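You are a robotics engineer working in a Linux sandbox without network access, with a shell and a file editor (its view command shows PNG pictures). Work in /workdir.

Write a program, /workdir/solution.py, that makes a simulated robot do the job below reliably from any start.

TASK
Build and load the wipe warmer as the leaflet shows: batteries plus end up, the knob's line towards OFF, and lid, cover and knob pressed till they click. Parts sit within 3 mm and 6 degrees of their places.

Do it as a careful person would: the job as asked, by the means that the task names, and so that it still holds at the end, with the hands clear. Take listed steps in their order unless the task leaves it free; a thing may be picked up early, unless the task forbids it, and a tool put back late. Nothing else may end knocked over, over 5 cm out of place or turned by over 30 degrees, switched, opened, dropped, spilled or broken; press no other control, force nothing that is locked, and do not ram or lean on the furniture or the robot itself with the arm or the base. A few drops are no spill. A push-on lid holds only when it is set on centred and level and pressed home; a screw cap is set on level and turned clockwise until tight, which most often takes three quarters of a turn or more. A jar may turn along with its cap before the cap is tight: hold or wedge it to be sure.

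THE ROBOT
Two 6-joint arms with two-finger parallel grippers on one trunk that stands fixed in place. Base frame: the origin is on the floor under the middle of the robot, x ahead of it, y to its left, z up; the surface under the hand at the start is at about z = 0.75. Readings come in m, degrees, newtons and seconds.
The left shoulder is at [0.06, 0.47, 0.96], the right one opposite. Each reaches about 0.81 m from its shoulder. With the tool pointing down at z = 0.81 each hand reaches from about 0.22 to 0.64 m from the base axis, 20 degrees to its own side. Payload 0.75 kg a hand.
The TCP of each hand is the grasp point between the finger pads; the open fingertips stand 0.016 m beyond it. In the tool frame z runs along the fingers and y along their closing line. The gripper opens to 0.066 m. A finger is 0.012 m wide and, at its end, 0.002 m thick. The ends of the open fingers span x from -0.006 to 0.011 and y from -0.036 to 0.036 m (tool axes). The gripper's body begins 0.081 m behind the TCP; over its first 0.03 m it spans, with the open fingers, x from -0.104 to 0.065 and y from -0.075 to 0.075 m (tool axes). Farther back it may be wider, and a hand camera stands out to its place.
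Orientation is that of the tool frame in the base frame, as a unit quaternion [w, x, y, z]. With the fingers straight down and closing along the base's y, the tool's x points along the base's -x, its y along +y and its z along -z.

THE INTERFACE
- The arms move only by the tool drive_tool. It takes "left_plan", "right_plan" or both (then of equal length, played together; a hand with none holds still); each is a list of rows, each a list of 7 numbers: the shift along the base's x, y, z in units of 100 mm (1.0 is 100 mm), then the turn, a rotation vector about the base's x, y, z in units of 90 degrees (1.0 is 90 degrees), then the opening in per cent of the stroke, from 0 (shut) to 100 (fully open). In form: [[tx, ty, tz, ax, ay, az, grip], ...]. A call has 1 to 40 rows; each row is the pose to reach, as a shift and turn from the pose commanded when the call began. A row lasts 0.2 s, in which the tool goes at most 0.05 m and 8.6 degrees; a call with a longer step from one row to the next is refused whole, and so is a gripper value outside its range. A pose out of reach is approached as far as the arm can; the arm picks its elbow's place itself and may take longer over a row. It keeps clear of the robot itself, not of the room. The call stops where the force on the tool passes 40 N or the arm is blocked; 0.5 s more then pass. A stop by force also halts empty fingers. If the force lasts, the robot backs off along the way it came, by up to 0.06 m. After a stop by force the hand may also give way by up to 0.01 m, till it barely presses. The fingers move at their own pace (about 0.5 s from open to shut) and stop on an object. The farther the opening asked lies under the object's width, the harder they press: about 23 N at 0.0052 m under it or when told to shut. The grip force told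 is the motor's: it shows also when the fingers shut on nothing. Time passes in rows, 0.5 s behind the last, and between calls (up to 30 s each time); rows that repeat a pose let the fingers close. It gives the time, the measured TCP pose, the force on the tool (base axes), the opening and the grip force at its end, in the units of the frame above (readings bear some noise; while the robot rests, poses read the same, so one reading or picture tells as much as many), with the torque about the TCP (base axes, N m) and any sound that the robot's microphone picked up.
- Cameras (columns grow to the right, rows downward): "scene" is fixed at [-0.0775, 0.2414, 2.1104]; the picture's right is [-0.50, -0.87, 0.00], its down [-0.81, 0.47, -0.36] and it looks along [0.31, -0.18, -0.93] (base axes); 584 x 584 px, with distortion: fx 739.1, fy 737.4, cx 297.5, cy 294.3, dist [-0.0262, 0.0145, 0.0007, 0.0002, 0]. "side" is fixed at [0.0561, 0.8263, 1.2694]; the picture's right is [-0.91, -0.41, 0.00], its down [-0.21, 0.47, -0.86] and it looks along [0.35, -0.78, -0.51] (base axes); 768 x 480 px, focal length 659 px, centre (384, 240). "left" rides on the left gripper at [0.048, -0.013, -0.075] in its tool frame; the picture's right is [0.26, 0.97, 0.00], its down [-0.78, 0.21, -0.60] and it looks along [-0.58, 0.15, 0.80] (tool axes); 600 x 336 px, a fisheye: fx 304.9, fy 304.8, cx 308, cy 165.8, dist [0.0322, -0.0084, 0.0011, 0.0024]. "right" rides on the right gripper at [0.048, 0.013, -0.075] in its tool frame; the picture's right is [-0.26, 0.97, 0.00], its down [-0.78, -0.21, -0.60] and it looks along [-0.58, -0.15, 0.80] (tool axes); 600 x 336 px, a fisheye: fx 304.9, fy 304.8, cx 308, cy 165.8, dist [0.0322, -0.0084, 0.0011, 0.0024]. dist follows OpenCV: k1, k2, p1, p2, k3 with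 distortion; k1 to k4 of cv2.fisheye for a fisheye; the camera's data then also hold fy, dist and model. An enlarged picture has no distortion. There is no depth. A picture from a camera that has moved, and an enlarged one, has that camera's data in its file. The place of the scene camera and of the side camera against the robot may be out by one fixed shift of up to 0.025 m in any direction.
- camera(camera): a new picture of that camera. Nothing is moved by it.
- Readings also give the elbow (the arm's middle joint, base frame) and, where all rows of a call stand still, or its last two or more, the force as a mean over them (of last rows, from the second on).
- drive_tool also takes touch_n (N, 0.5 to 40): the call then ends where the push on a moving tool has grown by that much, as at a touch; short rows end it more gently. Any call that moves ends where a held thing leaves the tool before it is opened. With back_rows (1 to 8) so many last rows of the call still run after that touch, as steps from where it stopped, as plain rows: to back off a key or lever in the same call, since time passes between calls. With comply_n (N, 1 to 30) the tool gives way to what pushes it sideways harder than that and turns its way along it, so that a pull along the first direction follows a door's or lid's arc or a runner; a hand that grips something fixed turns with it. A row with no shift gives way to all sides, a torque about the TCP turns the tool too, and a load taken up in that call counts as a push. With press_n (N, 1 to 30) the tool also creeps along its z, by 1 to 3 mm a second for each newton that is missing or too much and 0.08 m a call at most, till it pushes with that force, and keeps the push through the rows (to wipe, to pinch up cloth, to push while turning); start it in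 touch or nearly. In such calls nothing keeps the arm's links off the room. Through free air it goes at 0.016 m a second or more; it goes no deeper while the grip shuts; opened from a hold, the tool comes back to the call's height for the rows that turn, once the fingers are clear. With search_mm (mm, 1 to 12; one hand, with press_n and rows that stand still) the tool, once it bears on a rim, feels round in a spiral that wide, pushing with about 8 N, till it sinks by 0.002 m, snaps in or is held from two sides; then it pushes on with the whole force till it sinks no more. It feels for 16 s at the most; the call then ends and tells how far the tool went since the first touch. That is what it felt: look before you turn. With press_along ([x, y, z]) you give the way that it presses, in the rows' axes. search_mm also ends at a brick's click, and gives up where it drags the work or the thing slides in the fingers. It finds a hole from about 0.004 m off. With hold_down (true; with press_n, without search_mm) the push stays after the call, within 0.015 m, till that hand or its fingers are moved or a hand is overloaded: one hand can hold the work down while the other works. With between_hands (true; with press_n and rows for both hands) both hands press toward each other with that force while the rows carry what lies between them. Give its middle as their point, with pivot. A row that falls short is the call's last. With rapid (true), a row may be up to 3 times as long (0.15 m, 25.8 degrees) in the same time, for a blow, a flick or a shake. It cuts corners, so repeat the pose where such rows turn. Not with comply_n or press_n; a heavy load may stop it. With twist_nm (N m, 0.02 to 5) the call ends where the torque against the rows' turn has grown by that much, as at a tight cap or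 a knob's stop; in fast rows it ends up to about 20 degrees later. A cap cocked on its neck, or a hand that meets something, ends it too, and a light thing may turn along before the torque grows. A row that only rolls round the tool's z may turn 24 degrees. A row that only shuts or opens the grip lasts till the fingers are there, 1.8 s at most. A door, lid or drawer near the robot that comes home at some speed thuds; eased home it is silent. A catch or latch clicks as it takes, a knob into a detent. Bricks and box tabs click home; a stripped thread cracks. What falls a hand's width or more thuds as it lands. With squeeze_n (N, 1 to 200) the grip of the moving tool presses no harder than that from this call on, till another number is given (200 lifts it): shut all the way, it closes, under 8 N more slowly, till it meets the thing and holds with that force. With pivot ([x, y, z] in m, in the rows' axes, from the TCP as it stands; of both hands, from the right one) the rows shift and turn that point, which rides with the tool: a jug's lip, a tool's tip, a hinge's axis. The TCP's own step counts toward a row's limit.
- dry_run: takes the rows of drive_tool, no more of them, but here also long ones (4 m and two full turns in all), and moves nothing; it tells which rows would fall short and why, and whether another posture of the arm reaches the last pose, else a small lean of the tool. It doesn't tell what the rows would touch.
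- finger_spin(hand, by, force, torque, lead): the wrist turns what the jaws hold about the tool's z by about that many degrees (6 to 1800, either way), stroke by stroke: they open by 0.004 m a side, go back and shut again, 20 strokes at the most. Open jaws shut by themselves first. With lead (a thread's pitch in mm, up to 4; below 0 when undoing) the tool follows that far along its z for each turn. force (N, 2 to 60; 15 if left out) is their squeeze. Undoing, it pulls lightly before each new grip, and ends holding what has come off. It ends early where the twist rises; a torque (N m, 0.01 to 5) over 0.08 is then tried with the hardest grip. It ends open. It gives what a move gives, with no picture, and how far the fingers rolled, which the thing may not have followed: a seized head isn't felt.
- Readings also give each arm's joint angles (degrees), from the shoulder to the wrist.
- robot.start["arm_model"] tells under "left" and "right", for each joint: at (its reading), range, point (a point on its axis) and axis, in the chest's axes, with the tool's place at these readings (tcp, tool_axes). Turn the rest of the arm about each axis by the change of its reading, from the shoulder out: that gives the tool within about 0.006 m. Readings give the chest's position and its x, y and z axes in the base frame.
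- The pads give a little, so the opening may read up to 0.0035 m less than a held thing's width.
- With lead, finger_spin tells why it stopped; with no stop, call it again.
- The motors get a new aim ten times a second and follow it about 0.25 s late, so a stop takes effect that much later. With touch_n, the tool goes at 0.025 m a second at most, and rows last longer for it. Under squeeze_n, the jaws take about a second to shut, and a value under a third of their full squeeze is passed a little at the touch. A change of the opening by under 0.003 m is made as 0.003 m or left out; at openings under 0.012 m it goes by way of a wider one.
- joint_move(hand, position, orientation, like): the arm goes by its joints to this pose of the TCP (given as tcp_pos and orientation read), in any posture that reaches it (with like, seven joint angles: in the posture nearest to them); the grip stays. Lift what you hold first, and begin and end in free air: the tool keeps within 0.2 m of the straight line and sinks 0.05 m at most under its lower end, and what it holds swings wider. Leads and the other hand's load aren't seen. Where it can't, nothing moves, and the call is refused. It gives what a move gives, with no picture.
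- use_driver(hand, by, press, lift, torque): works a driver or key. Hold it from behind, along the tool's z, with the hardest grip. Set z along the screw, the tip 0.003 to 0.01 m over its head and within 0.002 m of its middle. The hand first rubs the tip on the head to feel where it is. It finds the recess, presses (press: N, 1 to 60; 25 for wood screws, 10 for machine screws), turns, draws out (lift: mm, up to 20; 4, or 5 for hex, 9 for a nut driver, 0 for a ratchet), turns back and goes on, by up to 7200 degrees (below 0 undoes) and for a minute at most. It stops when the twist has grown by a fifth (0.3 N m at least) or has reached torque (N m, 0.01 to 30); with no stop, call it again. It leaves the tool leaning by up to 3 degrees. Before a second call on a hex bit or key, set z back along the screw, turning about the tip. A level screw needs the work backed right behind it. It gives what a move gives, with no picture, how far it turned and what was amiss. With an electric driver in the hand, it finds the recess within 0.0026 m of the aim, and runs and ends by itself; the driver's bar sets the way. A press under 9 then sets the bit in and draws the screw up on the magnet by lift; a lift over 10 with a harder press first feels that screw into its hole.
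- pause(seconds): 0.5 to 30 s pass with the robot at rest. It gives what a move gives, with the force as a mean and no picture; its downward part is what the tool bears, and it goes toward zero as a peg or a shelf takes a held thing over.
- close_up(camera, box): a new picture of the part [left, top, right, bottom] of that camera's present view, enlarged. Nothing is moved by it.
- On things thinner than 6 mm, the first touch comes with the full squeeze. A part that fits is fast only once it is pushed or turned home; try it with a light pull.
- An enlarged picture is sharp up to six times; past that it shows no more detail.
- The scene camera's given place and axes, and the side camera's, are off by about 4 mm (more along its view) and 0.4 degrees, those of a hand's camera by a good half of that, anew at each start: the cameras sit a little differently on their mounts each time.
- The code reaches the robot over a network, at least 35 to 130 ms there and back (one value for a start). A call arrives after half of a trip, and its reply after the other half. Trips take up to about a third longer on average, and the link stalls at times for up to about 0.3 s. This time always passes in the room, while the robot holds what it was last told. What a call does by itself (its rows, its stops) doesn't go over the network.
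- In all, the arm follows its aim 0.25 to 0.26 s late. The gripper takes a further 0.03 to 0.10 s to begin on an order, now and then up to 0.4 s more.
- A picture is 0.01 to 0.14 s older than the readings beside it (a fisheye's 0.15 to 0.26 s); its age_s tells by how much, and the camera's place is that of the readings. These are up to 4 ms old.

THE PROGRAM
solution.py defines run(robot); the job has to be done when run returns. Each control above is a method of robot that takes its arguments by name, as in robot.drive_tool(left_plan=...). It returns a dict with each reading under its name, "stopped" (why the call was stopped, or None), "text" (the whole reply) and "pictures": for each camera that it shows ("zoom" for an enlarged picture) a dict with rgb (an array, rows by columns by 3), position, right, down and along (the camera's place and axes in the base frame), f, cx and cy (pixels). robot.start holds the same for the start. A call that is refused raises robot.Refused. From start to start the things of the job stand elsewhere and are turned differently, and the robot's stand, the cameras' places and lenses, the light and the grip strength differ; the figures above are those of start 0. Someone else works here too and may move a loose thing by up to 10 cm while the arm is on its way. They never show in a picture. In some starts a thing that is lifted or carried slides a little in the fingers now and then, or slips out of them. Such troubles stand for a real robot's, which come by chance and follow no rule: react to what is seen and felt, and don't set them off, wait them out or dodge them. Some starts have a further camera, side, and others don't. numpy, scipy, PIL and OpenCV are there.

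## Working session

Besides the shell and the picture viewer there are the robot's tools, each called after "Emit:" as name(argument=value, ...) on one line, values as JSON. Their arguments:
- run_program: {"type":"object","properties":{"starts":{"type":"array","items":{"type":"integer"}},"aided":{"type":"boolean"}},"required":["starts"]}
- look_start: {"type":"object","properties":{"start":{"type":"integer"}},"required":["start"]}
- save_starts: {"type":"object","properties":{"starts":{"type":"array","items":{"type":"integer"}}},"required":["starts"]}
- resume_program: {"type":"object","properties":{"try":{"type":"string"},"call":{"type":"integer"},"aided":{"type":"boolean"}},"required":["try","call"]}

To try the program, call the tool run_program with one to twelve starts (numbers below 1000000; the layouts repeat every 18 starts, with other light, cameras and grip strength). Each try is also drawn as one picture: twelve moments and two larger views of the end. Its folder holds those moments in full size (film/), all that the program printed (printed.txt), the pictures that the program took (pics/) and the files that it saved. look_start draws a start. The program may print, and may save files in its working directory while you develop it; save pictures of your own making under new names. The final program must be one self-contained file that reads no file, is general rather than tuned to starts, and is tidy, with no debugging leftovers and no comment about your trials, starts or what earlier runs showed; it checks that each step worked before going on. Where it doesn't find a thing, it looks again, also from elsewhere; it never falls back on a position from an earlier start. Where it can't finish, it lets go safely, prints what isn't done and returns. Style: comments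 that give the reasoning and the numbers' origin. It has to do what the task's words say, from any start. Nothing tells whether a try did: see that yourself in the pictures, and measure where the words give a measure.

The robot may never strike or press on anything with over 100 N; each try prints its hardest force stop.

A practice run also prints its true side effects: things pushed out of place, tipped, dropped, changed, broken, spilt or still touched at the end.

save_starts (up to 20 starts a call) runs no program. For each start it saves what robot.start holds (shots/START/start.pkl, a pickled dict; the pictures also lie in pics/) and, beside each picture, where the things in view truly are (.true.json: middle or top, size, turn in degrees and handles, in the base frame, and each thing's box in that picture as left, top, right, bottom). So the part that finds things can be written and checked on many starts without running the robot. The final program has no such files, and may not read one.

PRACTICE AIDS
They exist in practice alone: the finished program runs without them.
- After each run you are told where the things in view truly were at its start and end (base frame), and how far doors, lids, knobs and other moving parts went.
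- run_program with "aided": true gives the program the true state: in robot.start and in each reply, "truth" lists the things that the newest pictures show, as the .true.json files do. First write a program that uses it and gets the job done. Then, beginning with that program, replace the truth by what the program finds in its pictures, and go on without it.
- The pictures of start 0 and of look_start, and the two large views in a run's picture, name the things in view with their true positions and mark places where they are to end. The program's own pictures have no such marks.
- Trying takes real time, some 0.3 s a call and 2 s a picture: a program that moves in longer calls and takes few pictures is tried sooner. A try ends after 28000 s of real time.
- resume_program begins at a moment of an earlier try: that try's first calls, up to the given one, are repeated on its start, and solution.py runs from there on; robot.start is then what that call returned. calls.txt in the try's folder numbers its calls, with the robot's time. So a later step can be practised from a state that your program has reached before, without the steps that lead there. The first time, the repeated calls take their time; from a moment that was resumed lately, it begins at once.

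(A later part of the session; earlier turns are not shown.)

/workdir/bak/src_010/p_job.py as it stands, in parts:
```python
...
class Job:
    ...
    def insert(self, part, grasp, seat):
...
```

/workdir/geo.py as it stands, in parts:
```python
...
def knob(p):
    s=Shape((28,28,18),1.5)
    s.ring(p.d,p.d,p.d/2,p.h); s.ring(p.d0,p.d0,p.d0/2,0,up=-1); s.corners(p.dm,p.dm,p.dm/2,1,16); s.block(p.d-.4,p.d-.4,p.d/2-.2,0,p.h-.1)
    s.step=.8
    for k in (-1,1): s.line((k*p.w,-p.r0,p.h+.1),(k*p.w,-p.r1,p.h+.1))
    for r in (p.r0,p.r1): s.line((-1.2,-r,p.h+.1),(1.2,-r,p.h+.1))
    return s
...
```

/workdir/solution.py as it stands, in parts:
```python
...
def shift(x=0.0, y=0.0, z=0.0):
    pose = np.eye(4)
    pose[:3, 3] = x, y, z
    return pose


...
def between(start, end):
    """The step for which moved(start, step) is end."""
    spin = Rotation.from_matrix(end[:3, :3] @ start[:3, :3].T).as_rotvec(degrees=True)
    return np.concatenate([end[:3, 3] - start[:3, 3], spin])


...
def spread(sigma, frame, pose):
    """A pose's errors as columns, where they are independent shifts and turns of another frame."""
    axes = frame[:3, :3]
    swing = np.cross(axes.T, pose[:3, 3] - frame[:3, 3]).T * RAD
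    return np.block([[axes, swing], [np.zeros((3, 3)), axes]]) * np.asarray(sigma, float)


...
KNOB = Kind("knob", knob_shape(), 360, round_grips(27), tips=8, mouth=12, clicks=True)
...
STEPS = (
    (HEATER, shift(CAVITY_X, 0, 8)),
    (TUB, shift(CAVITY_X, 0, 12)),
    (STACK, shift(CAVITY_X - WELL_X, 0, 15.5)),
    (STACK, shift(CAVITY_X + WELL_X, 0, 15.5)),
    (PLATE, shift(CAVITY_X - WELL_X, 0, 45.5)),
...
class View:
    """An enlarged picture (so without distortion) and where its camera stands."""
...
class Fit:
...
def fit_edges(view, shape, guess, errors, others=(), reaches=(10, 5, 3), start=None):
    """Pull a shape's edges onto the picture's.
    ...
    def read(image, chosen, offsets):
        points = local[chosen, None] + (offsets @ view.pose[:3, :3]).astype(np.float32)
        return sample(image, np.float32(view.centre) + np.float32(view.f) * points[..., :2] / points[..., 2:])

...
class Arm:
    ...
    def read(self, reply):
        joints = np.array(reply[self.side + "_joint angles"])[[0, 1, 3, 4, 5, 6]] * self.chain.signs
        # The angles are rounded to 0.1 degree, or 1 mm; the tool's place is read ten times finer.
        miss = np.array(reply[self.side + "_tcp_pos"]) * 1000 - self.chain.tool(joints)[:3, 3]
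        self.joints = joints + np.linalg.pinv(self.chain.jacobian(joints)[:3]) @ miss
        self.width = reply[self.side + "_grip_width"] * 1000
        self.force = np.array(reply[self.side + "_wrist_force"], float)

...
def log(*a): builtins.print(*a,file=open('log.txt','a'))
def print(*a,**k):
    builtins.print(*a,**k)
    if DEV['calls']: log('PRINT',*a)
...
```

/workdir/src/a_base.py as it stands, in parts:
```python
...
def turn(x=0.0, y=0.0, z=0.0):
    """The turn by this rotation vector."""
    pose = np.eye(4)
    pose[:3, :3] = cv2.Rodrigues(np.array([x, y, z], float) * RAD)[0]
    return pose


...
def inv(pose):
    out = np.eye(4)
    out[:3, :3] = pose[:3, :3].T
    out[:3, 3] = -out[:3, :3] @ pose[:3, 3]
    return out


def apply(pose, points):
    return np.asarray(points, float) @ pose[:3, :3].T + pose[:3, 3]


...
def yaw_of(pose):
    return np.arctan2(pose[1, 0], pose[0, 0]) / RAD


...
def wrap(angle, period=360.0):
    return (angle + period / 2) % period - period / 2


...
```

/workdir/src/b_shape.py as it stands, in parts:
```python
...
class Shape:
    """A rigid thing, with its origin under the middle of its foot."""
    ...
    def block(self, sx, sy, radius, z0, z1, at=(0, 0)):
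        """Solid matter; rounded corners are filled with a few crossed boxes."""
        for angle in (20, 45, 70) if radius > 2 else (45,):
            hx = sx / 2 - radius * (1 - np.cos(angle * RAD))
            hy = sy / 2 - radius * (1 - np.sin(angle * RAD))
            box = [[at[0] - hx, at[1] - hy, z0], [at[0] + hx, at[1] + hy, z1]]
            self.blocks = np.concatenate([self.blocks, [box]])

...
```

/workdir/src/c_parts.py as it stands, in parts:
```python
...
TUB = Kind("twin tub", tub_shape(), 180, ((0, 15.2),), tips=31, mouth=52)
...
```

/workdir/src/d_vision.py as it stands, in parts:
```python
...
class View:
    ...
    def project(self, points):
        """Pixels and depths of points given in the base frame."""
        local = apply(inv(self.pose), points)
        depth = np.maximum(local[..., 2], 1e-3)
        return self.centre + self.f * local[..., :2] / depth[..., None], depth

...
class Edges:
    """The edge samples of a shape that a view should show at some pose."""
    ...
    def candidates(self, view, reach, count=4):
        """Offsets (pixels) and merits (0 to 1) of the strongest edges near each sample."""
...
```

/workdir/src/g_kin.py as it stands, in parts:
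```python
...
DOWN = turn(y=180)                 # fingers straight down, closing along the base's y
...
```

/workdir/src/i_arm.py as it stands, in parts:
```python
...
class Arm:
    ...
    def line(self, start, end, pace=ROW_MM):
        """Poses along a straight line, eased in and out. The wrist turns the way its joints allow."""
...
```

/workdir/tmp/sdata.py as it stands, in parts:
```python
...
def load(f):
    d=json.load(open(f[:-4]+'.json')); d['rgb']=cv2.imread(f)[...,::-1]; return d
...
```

View /workdir/tmp/a.png

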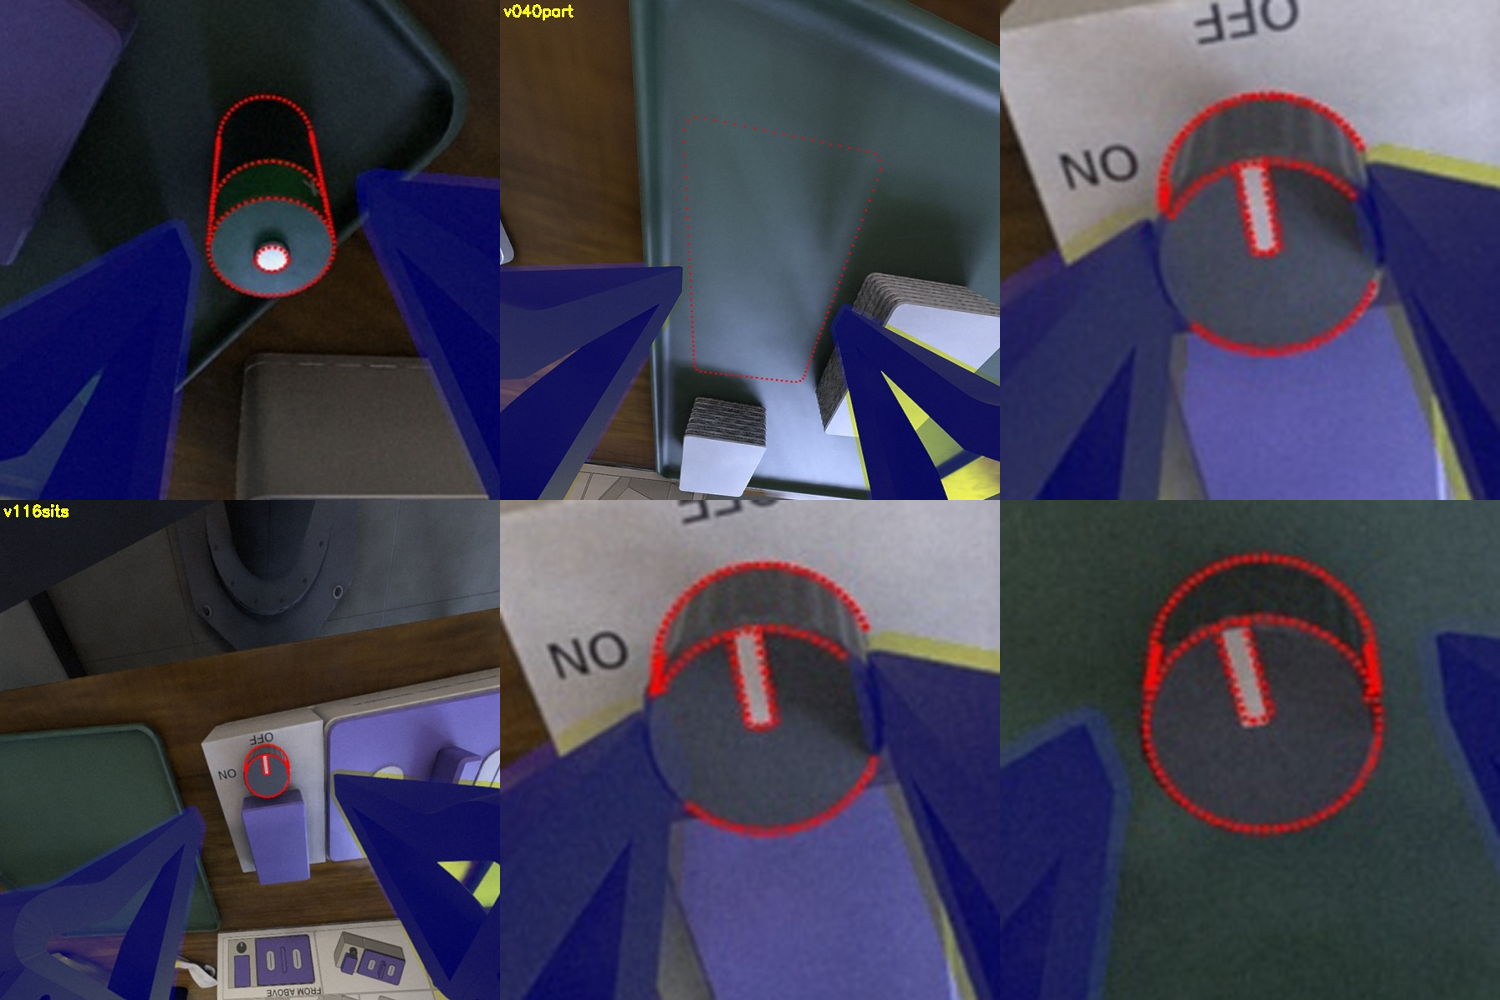

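```bash
cd /workdir && cat > rv.py <<'E'
"""dev: reload the views of a run"""
import pickle,glob,json,cv2,numpy as np,functools
import solution as S
@functools.lru_cache(None)
def recs(run):
    out={};f=open(f'runs/{run}/views.pkl','rb')
    while True:
        try: r=pickle.load(f); out[r[0]]=r
        except EOFError: return out
@functools.lru_cache(None)
def thumbs(run):
    fs=sorted(glob.glob(f'runs/{run}/pics/*_zoom.png'))
    return fs,np.array([cv2.resize(cv2.imread(f)[...,1],(150,150),interpolation=cv2.INTER_AREA) for f in fs]).astype(int)
def view(run,name):
    r=recs(run)[name]; fs,th=thumbs(run)
    o=cv2.resize(cv2.imread(f'runs/{run}/{name}_{r[1]}.jpg')[...,1],(150,150),interpolation=cv2.INTER_AREA)
    f=fs[np.minimum(np.abs(th-o),8).sum((1,2)).argmin()]
    j=json.load(open(f[:-3]+'json')); j['rgb']=cv2.imread(f)[...,::-1]
    v=S.View(j,r[3]); v.free=cv2.imdecode(r[4],0); v.file=f
    return v,r[5]
def lines(run): return open(f'runs/{run}/log.txt').read().splitlines()
E
cat > tmp/knob.py <<'E'
import sys; sys.path.insert(0,'.')
from rv import *; from solution import *
for run in sorted(glob.glob('runs/01[45]_*')):
    run=run[5:]; L=lines(run); k=[i for i,l in enumerate(L) if '===== knob' in l]
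    if not k: continue
    L=L[k[-1]:]; i=[i for i,l in enumerate(L) if ' sits ' in l][-1]
    v,(p,)=view(run,L[i].split()[2]); H=recs(run)[L[i-1].split()[2]][5][0]
    pose=H@STEPS[-1][1]; out=[]
    for sy in (3,10,30):
        f=fit_edges(v,KNOB.shape,pose,spread((1,1,2,1,1,sy),pose@shift(z=18),pose),(),(7,4,3)); out.append(between(pose,f.pose)[5])
    hs=[l.split()[2] for l in L if ' held ' in l]; o2=[]
    for h in hs:
        v,(p,)=view(run,h); f=fit_edges(v,KNOB.shape,p,spread((1,1,1,.5,.5,30),p@shift(z=10),p),(),(7,4,3)); o2.append(between(p,f.pose)[5])
    builtins.print(run,np.array(out),L[i].split('T')[-1],'held resid',np.array(o2),[l.split('T')[-1].split()[-3:-1] for l in L if ' hop ' in l][:1])
E
OMP_NUM_THREADS=1 python3 tmp/knob.py
```

```text
014_start56 [-2.7 -3.6 -3.7] [ 75. -36.1 64. -1. 0. ] held resid [-0.9 -0.7] [['-1.', '3.']]
014_start62 [-2.6 -3.4 -3.6] [ 74.8 -36.5 64. -1. 0. ] held resid [-1.2 -0.9] [['-1.', '0.']]
014_start63 [-0.2 -0.1 -0.1] [ 74.9 -35.8 64. 0. 0. ] held resid [-1.  -0.8] [['0.', '1.']]
014_start68 [1.4 1.9 1.9] [ 75.7 -35.8 64. -1. 0. ] held resid [-0.9 -0.9] [['-1.', '2.']]
015_start73 [-1.1 -1.8 -1.9] [ 75.5 -36.6 64. -2. 0. ] held resid [-1.6 -1. ] [['-2.', '1.']]
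015_start78 [-2.3 -3.1 -3.2] [ 75.2 -36.3 64. -6. 0. ] held resid [-2.1 -1.6] [['-2.', '0.']]
015_start82 [-2.3 -3.2 -3.3] [ 74.6 -36.7 64. -1. 0. ] held resid [-1.3 -0.9] [['-1.', '1.']]
015_start83 [0.9 1.1 1.2] [ 74.4 -35.3 64. 0. 0. ] held resid [-0.5 -0.4] [['0.', '1.']]
015_start85 [-1.2 -1.8 -1.9] [ 74.8 -36.9 64. -4. 0. ] held resid [-1.  -3.4] [['-4.', '0.']]
015_start89 [2.3 1.8 2.1] [ 75.1 -36.4 64. 0. 0. ] held resid [-0.7 -0.4 -0.3] [['0.', '1.']]
```

```bash
cd /workdir && cat > tmp/knob.py <<'E'
import sys; sys.path.insert(0,'.')
from rv import *; from solution import *
def lineshape(w,z):
    s=Shape((0,0,0),step=0.5)
    for x in (-w,w): s.line((x,-3,z),(x,-12,z),weight=8)
    s.block(1,1,0,-5,-4)
    return s
def ly(v,p,w=1.5,z=17.3):
    f=fit_edges(v,lineshape(w,z),p,spread((2,.05,.05,.02,.02,40),p@shift(y=-7.5,z=17),p),(),(3,3)); d=inv(p)@f.pose
    return yaw_of(d),apply(d,(0,-7.5,17))[0]
crops=[]
for run in sorted(glob.glob('runs/01[45]_*')):
    run=run[5:]; L=lines(run); k=[i for i,l in enumerate(L) if '===== knob' in l]
    if not k: continue
    L=L[k[-1]:]; i=[i for i,l in enumerate(L) if ' sits ' in l][-1]
    v,(p,)=view(run,L[i].split()[2]); H=recs(run)[L[i-1].split()[2]][5][0]
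    c=v.project(apply(p,(0,0,17)))[0].astype(int); crops.append(cv2.resize(v.rgb[c[1]-35:c[1]+35,c[0]-35:c[0]+35,::-1],(300,300),interpolation=cv2.INTER_CUBIC))
    pose=H@STEPS[-1][1]; a,off=ly(v,p)
    hs=[l.split()[2] for l in L if ' held ' in l]; o2=[]
    for h in hs:
        v,(q,)=view(run,h); o2.append(ly(v,q))
    builtins.print(run,np.array([between(pose,p)[5]+a,off]),L[i].split('T')[-1],'held resid',np.array(o2).ravel(),[l.split('T')[-1].split()[-3:-1] for l in L if ' hop ' in l][:1])
cv2.imwrite('tmp/a.png',cv2.vconcat([cv2.hconcat(crops[:5]),cv2.hconcat(crops[5:10])]))
E
OMP_NUM_THREADS=1 python3 tmp/knob.py
```

```text
014_start56 [-0.9 -0.1] [ 75. -36.1 64. -1. 0. ] held resid [-1.2  0.  -0.9  0. ] [['-1.', '3.']]
014_start62 [-0.7 -0.1] [ 74.8 -36.5 64. -1. 0. ] held resid [-1.  -0.  -0.7 -0. ] [['-1.', '0.']]
014_start63 [-0.3  0. ] [ 74.9 -35.8 64. 0. 0. ] held resid [-0.4 -0.  -0.2 -0. ] [['0.', '1.']]
014_start68 [-1.2  0.1] [ 75.7 -35.8 64. -1. 0. ] held resid [-1.1 -0.  -0.7 -0. ] [['-1.', '2.']]
015_start73 [-1.7 -0.1] [ 75.5 -36.6 64. -2. 0. ] held resid [-1.8 -0.1 -1.7 -0. ] [['-2.', '1.']]
015_start78 [-6.3  0.1] [ 75.2 -36.3 64. -6. 0. ] held resid [-2.  -0.  -1.5 -0. ] [['-2.', '0.']]
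015_start82 [-0.6 -0.1] [ 74.6 -36.7 64. -1. 0. ] held resid [-0.7 -0.  -0.7 -0. ] [['-1.', '1.']]
015_start83 [-0.5  0.1] [ 74.4 -35.3 64. 0. 0. ] held resid [-0.5 -0.  -0.4 -0. ] [['0.', '1.']]
015_start85 [-3.9  0.1] [ 74.8 -36.9 64. -4. 0. ] held resid [-1.1 -0.  -3.7 -0.1] [['-4.', '0.']]
015_start89 [0.2 0.1] [ 75.1 -36.4 64. 0. 0. ] held resid [-0.1 -0.  -0.  -0.   0.1 -0. ] [['0.', '1.']]
```

View /workdir/tmp/a.png

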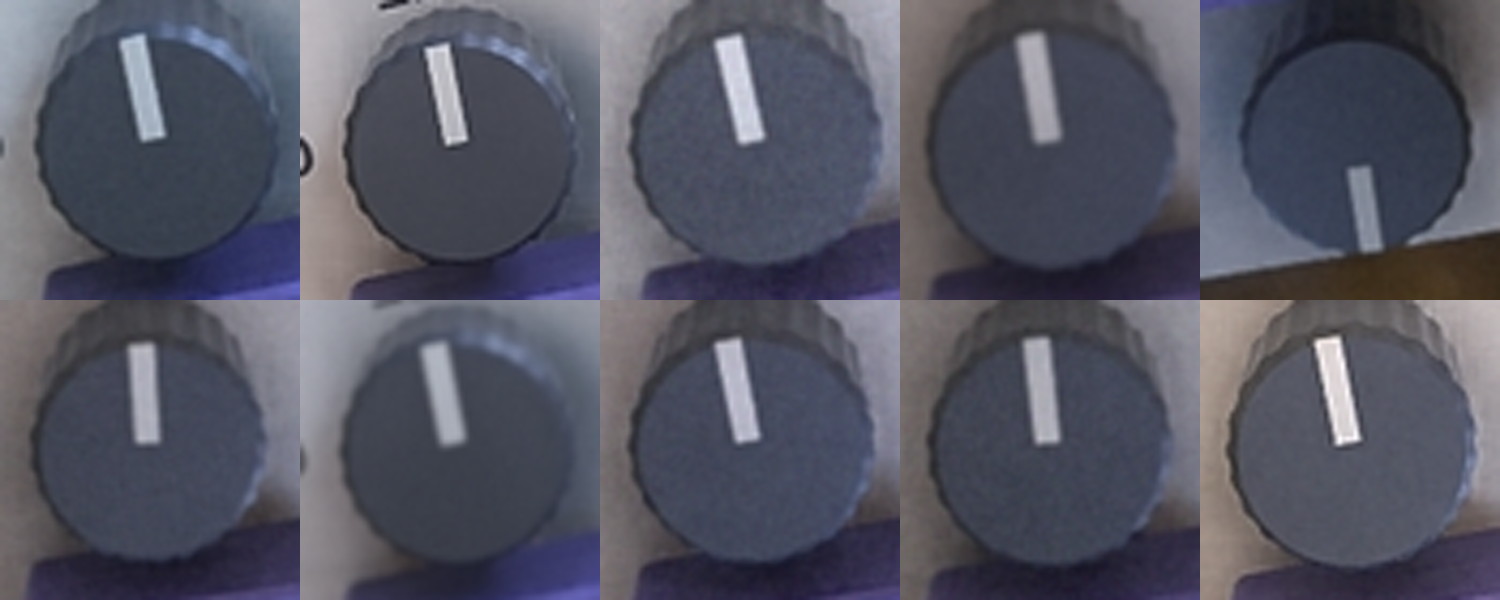

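```bash
cd /workdir && cat > tmp/knob2.py <<'E'
exec(open('tmp/knob.py').read().split('crops=[]')[0])
M=np.eye(4); M[:3,:3]=Rotation.from_matrix(np.array([[-0.26,0.97,0],[-0.78,-0.21,-0.6],[-0.58,-0.15,0.8]]).T).as_matrix()
for run in sorted(glob.glob('runs/01[45]_*')):
    run=run[5:]; L=lines(run); k=[i for i,l in enumerate(L) if '===== knob' in l]
    if not k: continue
    L=L[k[-1]:]; o=[]
    for l in L:
        if ' held ' in l or ' part ' in l:
            v,(q,)=view(run,l.split()[2]); a,_=ly(v,q); q=q@turn(z=a)
            o.append('%s %.1f %s'%(l.split()[3],wrap(yaw_of(inv(q)@v.pose@inv(M)@inv(DOWN))+90,180),l.split()[-1] if 'held' in l else ''))
    builtins.print(run,o)
E
OMP_NUM_THREADS=1 python3 tmp/knob2.py; grep -h " far " runs/015_*/log.txt | awk '{d=$5-$4; if(d>0.03) print}' | head -20; echo; grep -h "!!" runs/015_*/log.txt | cut -d'[' -f2 | sort | uniq -c
```

```text
014_start56 ['part 2.8 ', 'part 2.9 ', 'held 3.3 27.00', 'held 3.3 27.00']
014_start62 ['part 4.6 ', 'part 3.3 ', 'held 4.0 26.80', 'held 4.0 26.80']
014_start63 ['part 1.5 ', 'part 2.4 ', 'held 2.6 27.10', 'held 2.7 27.10']
014_start68 ['part 5.9 ', 'part 3.7 ', 'held 4.1 27.00', 'held 4.2 27.00']
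015_start73 ['part 5.2 ', 'part 1.6 ', 'held 6.3 27.00', 'held 6.5 27.00']
015_start78 ['part 4.9 ', 'part 3.1 ', 'held 6.7 26.70', 'held 6.8 26.70']
015_start82 ['part 2.7 ', 'part 2.2 ', 'held 2.3 27.00', 'held 2.5 27.00']
015_start83 ['part 5.6 ', 'part 3.6 ', 'held 4.0 27.00', 'held 4.1 27.00']
015_start85 ['part 5.7 ', 'part 3.8 ', 'held 3.9 26.60', 'held 8.1 26.60']
015_start89 ['part 3.4 ', 'part 2.7 ', 'held 2.9 26.60', 'held 3.0 26.60', 'held 3.1 26.60']
c222 433s far 0.74 0.94 [-0.8 0.3 6.6 0.4 -0.1 0.3]
c229 470s far 0.81 0.94 [-1.1 0. 0.2 -0. 0.5 -0.1]
c96 201s far 0.66 0.85 [-0.7 0. -2.8 0. -0.1 -0.1]
c240 498s far 0.81 0.97 [-0.3 0.1 -0.2 0.1 0.2 0.3]
c57 159s far 0.77 0.82 [ 0.7 -0.2 5. 0.2 0.6 -0.2]
c59 161s far 0.79 0.85 [-0.9 -0.6 0.8 1. -1.2 -0. ]
c301 599s far 0.84 0.90 [-0.9 0.3 -0.8 0. -5. 2.1]
c59 147s far 0.77 0.84 [ 0.7 -0.1 3.6 0.1 0.2 0.1]
c61 150s far 0.74 0.86 [ 0.2 0.9 1.2 -0.9 0.2 0.1]
c138 293s far 0.81 0.88 [-0.6 0.1 -1.3 -0.4 -3.5 -0. ]
c227 443s far 0.72 0.77 [ 4.8 0.2 -2.1 -0.4 5.2 0.4]

     24 'heard: snap']
      1 'stopped in row 3 (left hand): the arm was blocked; the commanded pose is now the measured one']
      1 'stopped in row 7 (right hand): the held thing left the tool; the commanded pose is now the measured one']
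```

```bash
cd /workdir && for p in "c222 433s far" "c96 201s far" "c57 159s far" "c301 599s far" "c59 147s far" "c138 293s far" "c227 443s far"; do f=$(grep -l "$p" runs/015_*/log.txt); echo "## $f"; grep -B3 -A9 "$p" $f | grep -v " hous " | cut -c1-150; done
```

```text
## runs/015_start73/log.txt
c212 410s ===== lid right 0.28 5.00 12
c214 418s v078 part 0.97 327.68 [-1. 1.2 2.5 -0.3 -0.1 -0.4]
c218 424s v079 part 0.95 259.61 [-0.1 0.2 -0. -0.1 -0.1 0. ]
c222 433s far 0.74 0.94 [-0.8 0.3 6.6 0.4 -0.1 0.3]
c222 433s v080 held 0.94 256.14 [-0.8 0.3 6.6 0.4 -0.1 0.3] 11.30
c224 435s v082 held 0.94 254.40 [ 0. -0. -0.1 -0.2 0.1 0.1] 11.30
c229 443s hop 0 [ 0.3 -1.6 -4.5] [1. 3.2 3.5] T[ -38.2 0.7 59. -180. 0. ]
c230 445s down 1.05 [ 0.6 3. 10.2] T[ -38.1 -0.3 59. -180. 0. ]
c231 446s push 10 [-3.3 -5.2 6.8] 11.30
c232 448s push 16 [ 1.1 1.3 13.9] 11.30
c233 450s push 22 [ 2.2 3.8 21.2] 11.30
## runs/015_start78/log.txt
c88 182s ===== twin tub left 0.11 0.00 15.20
c90 189s v031 part 0.89 420.79 [-2.4 0.4 0.5 -0.1 -0.8 0.1]
c92 192s v032 part 0.80 337.05 [-1.2 0.1 -2.2 0.3 0.9 -0.1]
c96 201s far 0.66 0.85 [-0.7 0. -2.8 0. -0.1 -0.1]
c96 201s v033 held 0.85 292.20 [-0.7 0. -2.8 0. -0.1 -0.1] 14.30
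c98 203s v035 held 0.85 292.72 [-0. 0. -0. -0. 0. 0.] 14.30
c101 209s hop 0 [-0.5 -0.1 -5.2] [ 0.5 -0.9 1.3] T[-37.2 0.1 57. 0. 0. ]
c102 210s down 35.21 [ 0.2 -0.4 0.6] T[-37.2 0.1 46. 0. 0. ]
c103 212s down 22.89 [-0.2 -1.1 0.2] T[-37.2 0.1 33. 0. 0. ]
c104 214s down 12.67 [ 0.8 -1.7 0.8] T[-37.2 0.1 23. 0. 0. ]
c105 216s down 0.94 [ 1.2 -1.5 7.4] T[-36.3 1.2 12. 0. 0. ]
## runs/015_start79/log.txt
c49 139s ===== twin tub left 0.03 0.00 15.20
c51 146s v018 part 0.86 418.03 [-3.7 1.6 -1.8 -0.2 -0.9 0.6]
c53 150s v019 part 0.77 345.95 [-1.2 -0.3 -0.8 0. 0.8 -0.1]
c57 159s far 0.77 0.82 [ 0.7 -0.2 5. 0.2 0.6 -0.2]
c57 159s v020 held 0.77 333.52 [ 1. 0.4 3.9 -0.9 1. -0.2] 14.30
c59 161s far 0.79 0.85 [-0.9 -0.6 0.8 1. -1.2 -0. ]
c59 161s v022 held 0.79 310.08 [-0.7 0.2 -0.2 -0.2 -0.8 0. ] 14.30
c62 168s hop 0 [ 0.7 0.4 -6. ] [-0.1 -0.3 1.1] T[ -37.6 -0.3 55. -180. 1. ]
c63 169s down 34.79 [0.6 0.2 1.1] T[ -37.6 -0.3 44. -180. 1. ]
c64 171s down 22.33 [ 0.4 -0.5 0.3] T[ -38.1 0.6 32. -180. 1. ]
c65 173s down 11.65 [ 0.4 -0.5 1. ] T[ -38.1 0.6 21. -180. 1. ]
## runs/015_start82/log.txt
c291 578s ===== knob right 1.12 5.00 27
c295 586s v101 part 0.92 70.50 [ 2.5 0.6 1.6 -0.1 -0.4 -0.4]
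c297 590s v102 part 0.77 87.60 [-0.3 0.5 -0. -0.4 -0.7 1.9]
c301 599s far 0.84 0.90 [-0.9 0.3 -0.8 0. -5. 2.1]
c301 599s v103 held 0.84 74.36 [-1.1 0.1 0.9 -0.4 -0.2 2.9] 27.00
c303 601s v105 held 0.87 76.36 [-0.1 -0. 0.3 -0.2 0.4 0.3] 27.00
c306 606s hop 0 [ 0.5 0.1 -6.2] [0.3 1.5 2. ] T[ 74.6 -36.7 68. -1. 1. ]
c307 608s down 2.15 [ 1.6 1.7 11.4] T[ 74.5 -37.7 65. -1. 0. ]
c308 610s push 10 [ 3.3 4.7 11.5] 27.00
c309 611s push 16 [-2.4 -1.6 15.3] 27.00
   !! 310 ['heard: snap']
## runs/015_start85/log.txt
runs/015_start89/log.txt
runs/015_start85/log.txt-c51 128s ===== twin tub left 0.74 10.00 15.20
runs/015_start85/log.txt-c53 135s v018 part 0.87 448.14 [ 4.9 -0.9 -2.6 0.1 -0.3 -1.1]
runs/015_start85/log.txt-c55 138s v019 part 0.81 350.19 [-0.8 -0.5 -0.2 0.2 0.4 -0.1]
runs/015_start85/log.txt:c59 147s far 0.77 0.84 [ 0.7 -0.1 3.6 0.1 0.2 0.1]
runs/015_start85/log.txt-c59 147s v020 held 0.77 300.87 [ 0.5 -1. 2.3 1. 0.1 -0.1] 14.00
runs/015_start85/log.txt-c61 150s far 0.74 0.86 [ 0.2 0.9 1.2 -0.9 0.2 0.1]
runs/015_start85/log.txt-c61 150s v022 held 0.86 336.05 [ 0.2 0.9 1.2 -0.9 0.2 0.1] 14.00
runs/015_start85/log.txt-c67 159s hop 0 [-0.7 0.5 -6.2] [-0.2 1.5 0.7] T[-38. -0.7 57. 0. 1. ]
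runs/015_start85/log.txt-c68 161s down 33.86 [ 0.6 -1.4 1.3] T[-37. -0.6 45. 0. 0. ]
runs/015_start85/log.txt-c69 163s down 23.38 [-0.1 -1.2 1.4] T[-37. -0.6 35. 0. 0. ]
runs/015_start85/log.txt-c70 165s down 10.68 [-0.2 -0.1 0.4] T[-38. -0.7 22. 0. 0. ]
--
runs/015_start89/log.txt-c57 145s far 0.80 0.80 [ 0.1 -0.1 -0. 0. 0.3 0. ]
runs/015_start89/log.txt-c57 145s v020 held 0.80 336.85 [ 0.1 -0.1 -0. 0. 0.3 0. ] 14.10
runs/015_start89/log.txt:c59 147s far 0.82 0.82 [-0. -0. -0. 0. -0. 0.]
runs/015_start89/log.txt-c59 147s v022 held 0.82 345.10 [-0. -0. -0. 0. -0. 0.] 14.10
runs/015_start89/log.txt-c61 152s hop 0 [ 0.7 0.6 -7.3] [ 1. -1.1 -0.4] T[-39. -0.9 56. 0. 0. ]
runs/015_start89/log.txt-c62 154s down 28.87 [ 0.6 -0.6 0.9] T[-38.1 -1.1 40. 0. 0. ]
runs/015_start89/log.txt-c63 155s down 13.95 [ 0.9 -0.9 0.5] T[-38.8 0.1 25. 0. 0. ]
runs/015_start89/log.txt-c64 158s down 0.21 [-1.7 1.8 6.6] T[-37.9 -0.1 12. 0. 0. ]
runs/015_start89/log.txt-c70 165s v025 sits 0.86 340.59 [-0.1 -0.1 0. -0.5 0.5 0. ] T[-37.9 -0.1 12. 0. 0. ]
runs/015_start89/log.txt-c70 165s ===== wipe stack left 0.70 0.00 53
## runs/015_start85/log.txt
c136 290s far 0.82 0.83 [-0.4 -0.3 0. -0.2 0.2 -0.1]
c136 290s v044 held 0.82 134.82 [-0.4 -0.3 0. -0.3 0.2 -0.1] 43.20
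c138 293s far 0.81 0.88 [-0.6 0.1 -1.3 -0.4 -3.5 -0. ]
c138 293s v046 held 0.81 130.86 [ 0.1 0.1 -0.3 -0.1 0. 0. ] 43.20
c144 303s hop 0 [-1.3 0.6 -7.5] [-0.9 0. -0.4] T[-71.1 -1. 48. 0. 0. ]
c145 305s down 0.42 [-1.6 -2.3 4.6] T[-73.2 -0.1 46. 0. 0. ]
c151 312s v049 sits 0.98 101.42 [-0. 0.1 -0.9 -0.2 0.3 0.1] T[-72.1 -1. 46. 0. 0. ]
c151 312s ===== press plate right 0.16 0.00 22
c153 320s v050 part 0.96 199.01 [-8.8 2.9 0.1 -0.6 -0.6 -0.9]
c155 323s v051 part 0.88 165.76 [-0.7 -0.3 0.1 0.5 -0.3 -0.1]
## runs/015_start85/log.txt
c225 439s far 0.71 0.73 [-0.3 0.5 -2.8 -0.4 -1.9 0.1]
c225 439s v076 held 0.71 73.12 [ 0. 0.3 -1.8 -0.3 -0.5 -0. ] 24.80
c227 443s far 0.72 0.77 [ 4.8 0.2 -2.1 -0.4 5.2 0.4]
c227 443s v078 held 0.72 73.51 [ 0.1 -0. -0.1 0.1 -0.1 0. ] 24.80
c230 448s hop 0 [-0.6 -0.2 -6.3] [1.1 0.6 0.7] T[ 74.9 33.3 64. -12. 1. ] [74.9 4.2 28. 23. 0. ]
c231 450s down 21.79 [ 0. -0.4 1.4] T[ 74.8 34.3 51. -12. 1. ] [74.9 4.2 28. 23. 0. ]
c232 452s down 8.89 [ 0.7 -0.1 1.3] T[ 74.8 34.3 38. -12. 1. ] [74.9 4.2 28. 23. 0. ]
c237 460s tamp -1.76 [0.4 0.9 2.5] T[ 74.8 34.3 28. -14. 0. ] [74.9 4.2 28. 23. 0. ]
c241 464s v081 sits 0.96 48.79 [ 0.3 0.2 -1.7 0.1 0. 0. ] T[ 74.8 34.3 28. -14. 0. ] [74.9 4.2 28. 23. 0. ]
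c241 464s ===== battery cover right 0.15 0.00 43
```

```bash
cd /workdir && cat > stats.py <<'E'
"""dev: score statistics of runs"""
import sys,glob,re,collections,numpy as np
D=collections.defaultdict(list)
for pat in sys.argv[1:]:
  for f in sorted(glob.glob(f'runs/{pat}*/log.txt')):
    k='start';n=collections.Counter()
    for l in open(f):
        w=l.split()
        if len(w)<4: continue
        if w[2]=='=====': k=re.match(r'(.*) (left|right)',' '.join(w[3:])).group(1); n=collections.Counter()
        if w[2]=='==': k='slide'
        if w[3] in('part','held','hous','sits','cal'):
            n[w[3]]+=1; t=w[3]+(str(min(2,n['part'])) if w[3]=='part' else '')
            D[k,t].append((float(w[4]),f.split('/')[1][9:]+':'+w[2]))
        if w[2]=='hop': D[k,'hop'].append((-int(w[3]),f.split('/')[1][9:]))
for (k,t),v in sorted(D.items(),key=lambda x:(x[0][1],x[0][0])):
    v.sort(); print('%-6s %-14s n=%3d med %.2f  low:'%(t,k,len(v),np.median([a for a,b in v])),' '.join('%.2f(%s)'%x for x in v[:3]))
E
python3 stats.py 014 015; grep -h " sits " runs/01[45]*/log.txt | sed 's/T.*//' | tr -d '[]' | awk '{x=sqrt($7*$7+$8*$8); if(x>2||$9>2.8||$9<-3.5) print}'
```

```text
cal    start          n=128 med 0.88  low: 0.78(75:v003) 0.81(84:v007) 0.82(63:v008)
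held   battery        n= 50 med 0.84  low: 0.71(85:v076) 0.72(85:v078) 0.78(63:v111)
held   battery cover  n= 21 med 0.98  low: 0.93(73:v107) 0.94(56:v142) 0.94(56:v144)
held   heater plate   n= 32 med 0.92  low: 0.89(85:v012) 0.90(73:v032) 0.90(73:v034)
held   knob           n= 21 med 0.92  low: 0.84(82:v103) 0.87(82:v105) 0.88(85:v094)
held   lid            n= 32 med 0.91  low: 0.79(82:v071) 0.81(56:v118) 0.84(56:v120)
held   press plate    n= 64 med 0.88  low: 0.78(68:v056) 0.78(83:v056) 0.79(68:v054)
held   twin tub       n= 32 med 0.82  low: 0.75(72:v022) 0.75(73:v040) 0.75(75:v020)
held   wipe stack     n= 64 med 0.95  low: 0.88(62:v036) 0.89(78:v054) 0.89(89:v031)
hop    battery        n= 25 med 0.00  low: 0.00(56) 0.00(56) 0.00(62)
hop    battery cover  n= 17 med 0.00  low: -4.00(63) -3.00(63) -2.00(62)
hop    heater plate   n= 16 med 0.00  low: 0.00(56) 0.00(62) 0.00(63)
hop    knob           n= 18 med 0.00  low: -5.00(89) -4.00(89) -3.00(89)
hop    lid            n= 21 med 0.00  low: -2.00(78) -1.00(56) -1.00(68)
hop    press plate    n= 33 med 0.00  low: -1.00(82) 0.00(56) 0.00(56)
hop    twin tub       n= 16 med 0.00  low: 0.00(56) 0.00(62) 0.00(63)
hop    wipe stack     n= 32 med 0.00  low: 0.00(56) 0.00(56) 0.00(62)
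hous   battery        n= 74 med 0.87  low: 0.75(73:v103) 0.76(82:v091) 0.78(82:v083)
hous   battery cover  n= 31 med 0.88  low: 0.77(56:v145) 0.77(82:v098) 0.80(56:v146)
hous   heater plate   n= 48 med 0.92  low: 0.86(79:v013) 0.88(75:v016) 0.88(82:v013)
hous   knob           n= 31 med 0.87  low: 0.81(78:v114) 0.81(83:v112) 0.82(78:v112)
hous   lid            n= 48 med 0.91  low: 0.78(76:v085) 0.82(82:v072) 0.82(84:v074)
hous   press plate    n= 96 med 0.86  low: 0.74(68:v055) 0.75(73:v065) 0.78(76:v056)
hous   slide          n=302 med 0.85  low: 0.23(76:v072) 0.37(56:v066) 0.49(56:v102)
hous   twin tub       n= 48 med 0.95  low: 0.85(79:v023) 0.87(79:v021) 0.88(63:v023)
hous   wipe stack     n= 96 med 0.88  low: 0.76(73:v051) 0.77(78:v047) 0.79(78:v045)
part1  battery        n= 62 med 0.93  low: 0.87(68:v084) 0.89(78:v093) 0.89(84:v091)
part1  battery cover  n= 10 med 0.97  low: 0.88(63:v115) 0.90(78:v101) 0.94(73:v105)
part1  heater plate   n= 16 med 0.96  low: 0.94(77:v026) 0.94(85:v010) 0.95(68:v020)
part1  knob           n= 10 med 0.89  low: 0.85(73:v113) 0.87(63:v125) 0.87(68:v107)
part1  lid            n= 16 med 0.97  low: 0.90(56:v116) 0.90(82:v069) 0.91(62:v095)
part1  press plate    n= 33 med 0.94  low: 0.90(75:v059) 0.90(76:v042) 0.91(76:v050)
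part1  twin tub       n= 16 med 0.86  low: 0.78(76:v018) 0.83(68:v028) 0.84(75:v018)
part1  wipe stack     n= 34 med 1.00  low: 0.93(83:v044) 0.97(73:v046) 0.98(77:v042)
part2  battery        n= 62 med 0.51  low: 0.00(72:v092) 0.00(72:v095) 0.00(72:v104)
part2  battery cover  n= 10 med 0.98  low: 0.93(68:v100) 0.94(82:v094) 0.96(78:v102)
part2  heater plate   n= 16 med 0.91  low: 0.89(77:v027) 0.89(78:v024) 0.90(68:v021)
part2  knob           n= 10 med 0.78  low: 0.72(85:v091) 0.73(78:v110) 0.74(63:v126)
part2  lid            n= 16 med 0.95  low: 0.82(62:v096) 0.85(56:v117) 0.85(79:v088)
part2  press plate    n= 33 med 0.90  low: 0.80(63:v051) 0.84(82:v062) 0.86(77:v067)
part2  twin tub       n= 16 med 0.76  low: 0.71(83:v029) 0.74(62:v019) 0.74(75:v019)
part2  wipe stack     n= 34 med 0.98  low: 0.19(89:v027) 0.27(78:v040) 0.90(89:v030)
sits   battery        n= 24 med 0.94  low: 0.88(83:v083) 0.90(79:v102) 0.91(63:v114)
sits   battery cover  n= 10 med 0.98  low: 0.92(82:v100) 0.94(68:v106) 0.97(62:v126)
sits   heater plate   n= 16 med 0.92  low: 0.86(77:v033) 0.86(82:v017) 0.87(62:v017)
sits   knob           n= 10 med 0.90  low: 0.81(63:v132) 0.83(82:v108) 0.86(56:v155)
sits   lid            n= 16 med 0.94  low: 0.87(75:v074) 0.90(62:v102) 0.90(82:v076)
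sits   press plate    n= 32 med 0.96  low: 0.89(68:v067) 0.91(72:v049) 0.91(73:v077)
sits   twin tub       n= 16 med 0.82  low: 0.75(56:v025) 0.75(76:v025) 0.78(82:v025)
sits   wipe stack     n= 32 med 1.00  low: 0.97(62:v041) 0.97(84:v033) 0.98(62:v033)
c116 259s v041 sits 1.00 58.67  2. 0.5 -0.7 -0. -0. -0.4 
c240 447s v094 sits 0.98 141.57  1.1 1.7 -0.9 -0. -0.8 0.1 
c93 213s v033 sits 1.00 53.95  0.6 2.1 -1.5 0.1 0.2 0.  
c197 408s v068 sits 0.91 96.25  2. 1.4 -0.1 -0.7 0.1 -0.2 
c127 263s v041 sits 1.00 35.12  0.4 -2. -1.4 -0.2 -0. 0.1 
c186 381s v066 sits 0.96 146.94  0.9 2.1 -0.2 -0.2 0.3 0.1 
```

```bash
cd /workdir && for k in "knob" "battery cover" "lid"; do echo "## $k"; for d in runs/01[45]*; do awk -v k="$k" -v d=${d:14} '/=====/{f=index($0,"===== "k" ")} f&&/ hop /{print d,$0}' $d/log.txt | cut -d' ' -f1,5-; done; done
```

```text
## knob
56 0 [-0.6 -1.3 -1.4] [1.7 0.8 7.8] T[ 73.7 -36.7 74. -1. 3. ]
56 1 [ 0.4 -1.3 -4.9] [0.6 0.1 1.8] T[ 74.7 -37. 70. -1. 4. ]
62 0 [ 0.4 0.3 -6.6] [0. 1.7 1.9] T[ 74.8 -36.5 68. -1. 0. ]
63 0 [ 0.5 0.2 -6.2] [0.7 0.7 2.2] T[ 74.9 -35.8 69. 0. 1. ]
68 0 [-0.8 1.1 -0.9] [ 0.9 -0.4 11.3] T[ 74.6 -35. 75. -1. 2. ]
68 1 [-0. 0.7 -1.6] [ 1.2 0.2 11.4] T[ 74.6 -35. 74. -1. 1. ]
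68 2 [ 0.6 0.3 -6.1] [-0.2 -0.3 1.1] T[ 74.7 -35.9 69. -1. 2. ]
73 0 [-0.1 -0.2 -5.3] [0.1 0.8 1.4] T[ 75.4 -35.6 70. -2. 1. ]
78 0 [ 0.8 0.3 -6.5] [1. 0.6 2.1] T[ 75.2 -36.3 69. -2. 0. ]
82 0 [ 0.5 0.1 -6.2] [0.3 1.5 2. ] T[ 74.6 -36.7 68. -1. 1. ]
83 0 [ 0.4 0.3 -7.7] [-0.9 -2.3 1.4] T[ 74.4 -35.3 68. 0. 1. ]
85 0 [ 0.9 -0.3 -7. ] [0.2 0. 1.5] T[ 74.8 -36.9 69. -4. 0. ]
89 0 [-0.5 0.4 -0.7] [ 0.1 -1.6 11.1] T[ 74.1 -36.3 75. 0. 1. ]
89 1 [-0.2 0.1 -1.1] [-1.6 -1.6 11.3] T[ 74.1 -36.3 74. 0. 0. ]
89 2 [ 0.3 0.1 -1.4] [-0.7 -2.2 11.7] T[ 74.1 -36.3 74. 0. 0. ]
89 3 [ 0.4 1.2 -1.1] [-0.1 -1.8 9. ] T[ 74.2 -35.3 75. 0. 1. ]
89 4 [-3. 0.7 -0. ] [-0.5 -0.1 13.8] T[ 71.2 -35.9 76. 0. 0. ]
89 5 [ 0.7 -0.4 -5.1] [0.9 0. 1.5] T[ 75.1 -36.4 71. 0. 0. ]
## battery cover
56 0 [ 0.2 -2.2 -5.2] [0.6 1.5 4. ] T[ 74.5 20.3 64. -180. 1. ]
62 0 [ 0.2 -0.5 -1.8] [-1.3 -3.4 6.8] T[ 76. 22.1 68. -180. 1. ]
62 1 [-0.6 -0.3 -1.9] [0.7 0. 8.9] T[ 75. 22.3 68. -180. 1. ]
62 2 [-0. -1.9 -3.3] [-1.3 0.1 3.5] T[ 75.7 20.2 66. -180. 2. ]
63 0 [ 0.5 -1.1 -2.4] [0. 1.1 6.6] T[73.6 21. 68. 0. 1. ]
63 1 [ 0.7 -0.7 -2.2] [-0.3 -3.1 5.4] T[73.6 21. 68. 0. 0. ]
63 2 [ 0.8 -0.3 -2.3] [-1.3 -1.8 6.5] T[73.6 21. 68. 0. 1. ]
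63 3 [ 0.5 0.2 -2.2] [ 1. 2.6 10.1] T[73.4 20. 69. 0. 1. ]
63 4 [-1. -0.1 -5.7] [-0.5 -1. 3.1] T[75.6 20.5 65. 0. 1. ]
68 0 [ 0.6 -0.3 -2.4] [-0.6 -0.6 7.3] T[73.9 20.5 68. 0. 1. ]
68 1 [-0.2 -0.1 -3.1] [ 0.7 -0.7 5.3] T[74.9 20.6 67. 0. 1. ]
73 0 [ 0.1 0.8 -5.5] [-1.1 -2.4 3.3] T[ 75.6 19.7 64. -180. 2. ]
78 0 [-0. -0.3 -3.5] [-0.2 -1.2 8.4] T[75.3 20. 67. -1. 1. ]
82 0 [ 0.6 -0.5 -6. ] [2. 2.4 4.1] T[ 75.3 18.7 65. 179. 1. ]
83 0 [-0.2 -0.7 -3.3] [ 0.4 -0.4 6.7] T[74.4 21.7 67. 0. 1. ]
85 0 [-0.3 0.2 -5.4] [-0.2 -0.8 3.3] T[74.8 19.3 65. 0. 1. ]
89 0 [ 0.2 -0.7 -5.1] [2.3 0.9 9.8] T[74.1 21.1 64. 0. 1. ]
## lid
56 0 [-0.9 -0.1 -1.9] [ 0.6 -1.1 6. ] T[ -38.9 -1.3 61. -180. 0. ]
56 1 [-0.5 0.5 -3.9] [-8.4 -8.1 1.9] T[ -38.6 -0.4 59. -180. 0. ]
62 0 [ 0.4 -0.8 -4.6] [2. 2.2 4.9] T[ -37.7 -0.5 59. -180. 1. ]
63 0 [ 0.2 -0.6 -4.5] [-0.2 -0.2 3.5] T[-37.9 0.5 59. 0. 0. ]
68 0 [ 0.7 -0.3 -1.3] [ 1.2 3.7 10.2] T[-38.5 0.7 61. 0. 0. ]
68 1 [-0.2 0.3 -4.2] [1.6 2.6 8.5] T[-38.5 0.7 59. 0. 0. ]
72 0 [-0.3 0.4 -4.9] [-1.1 -2.1 3.4] T[-38.1 -0.3 59. 0. 1. ]
73 0 [ 0.3 -1.6 -4.5] [1. 3.2 3.5] T[ -38.2 0.7 59. -180. 0. ]
75 0 [-0.1 -0.1 -4.8] [1.6 2.5 2.9] T[ -37.6 0.3 59. -180. 0. ]
76 0 [ 0.1 -0.9 -4.4] [ 0.9 -0.5 4.6] T[-38.1 0.3 59. 0. 0. ]
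77 0 [-0.2 -0.2 -4.2] [2.1 2.3 7.5] T[-38.5 -0. 59. 1. 0. ]
78 0 [ 0.4 -1.1 -2.1] [-0.2 1. 11.5] T[-38.3 1. 61. 0. 0. ]
78 1 [ 1.1 -2.3 -0.8] [-0.8 0.8 8.4] T[-38.4 2. 62. 0. 1. ]
78 2 [ 0.2 -0.2 -4.9] [ 0.5 0.9 13. ] T[-38.2 0. 58. 0. 0. ]
79 0 [-0.1 -0.8 -2.5] [-1.3 -1.9 7.5] T[-39.2 0.4 61. 1. 0. ]
79 1 [-0.2 -0.3 -4.5] [2.6 5.5 6.3] T[-38.3 0.1 59. 1. 0. ]
82 0 [ 0.4 -0.7 -4. ] [-0.8 -0.1 0.8] T[ -38.5 -0.7 59. -180. 1. ]
83 0 [ 0.2 0. -4.4] [-0.4 2.1 3.9] T[-39. 0.7 59. 1. 0. ]
84 0 [-0.2 -0.2 -4.9] [0.3 0.3 1.9] T[-38.4 0.4 59. 0. 0. ]
85 0 [-0.4 -0.5 -2.9] [2. 1.7 7.7] T[-38.1 0.3 61. 0. 0. ]
89 0 [ 0.1 -0.4 -4.4] [0.5 0.8 3.6] T[-38.3 -0.3 59. 0. 0. ]
```

```bash
cd /workdir && cat > tmp/tub.py <<'E'
import sys; sys.path.insert(0,'.')
from rv import *; from solution import *
ims=[]
for run,n in (('015_start83','v029'),('015_start76','v018'),('015_start72','v022')):
    v,(p,)=view(run,n); e=Edges(v,TUB.shape,p); off,m=e.candidates(v,3); t=(m*np.exp(-.5*(off/.9)**2)).sum(1)
    im=cv2.resize(np.clip(v.rgb[...,::-1]*1.4,0,255).astype(np.uint8),None,fx=2,fy=2,interpolation=cv2.INTER_CUBIC)
    for q,s in zip(e.pixel,t): cv2.circle(im,tuple(((q*2+.5)*16).astype(int)),20,(0,255,0) if s>.4 else (0,255,255) if s>.15 else (0,0,255),-1,cv2.LINE_AA,4)
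    ims.append(im[100:1100,100:1100])
cv2.imwrite('tmp/a.png',cv2.hconcat(ims[:2]))
E
python3 tmp/tub.py
```

```text
(no output)
```

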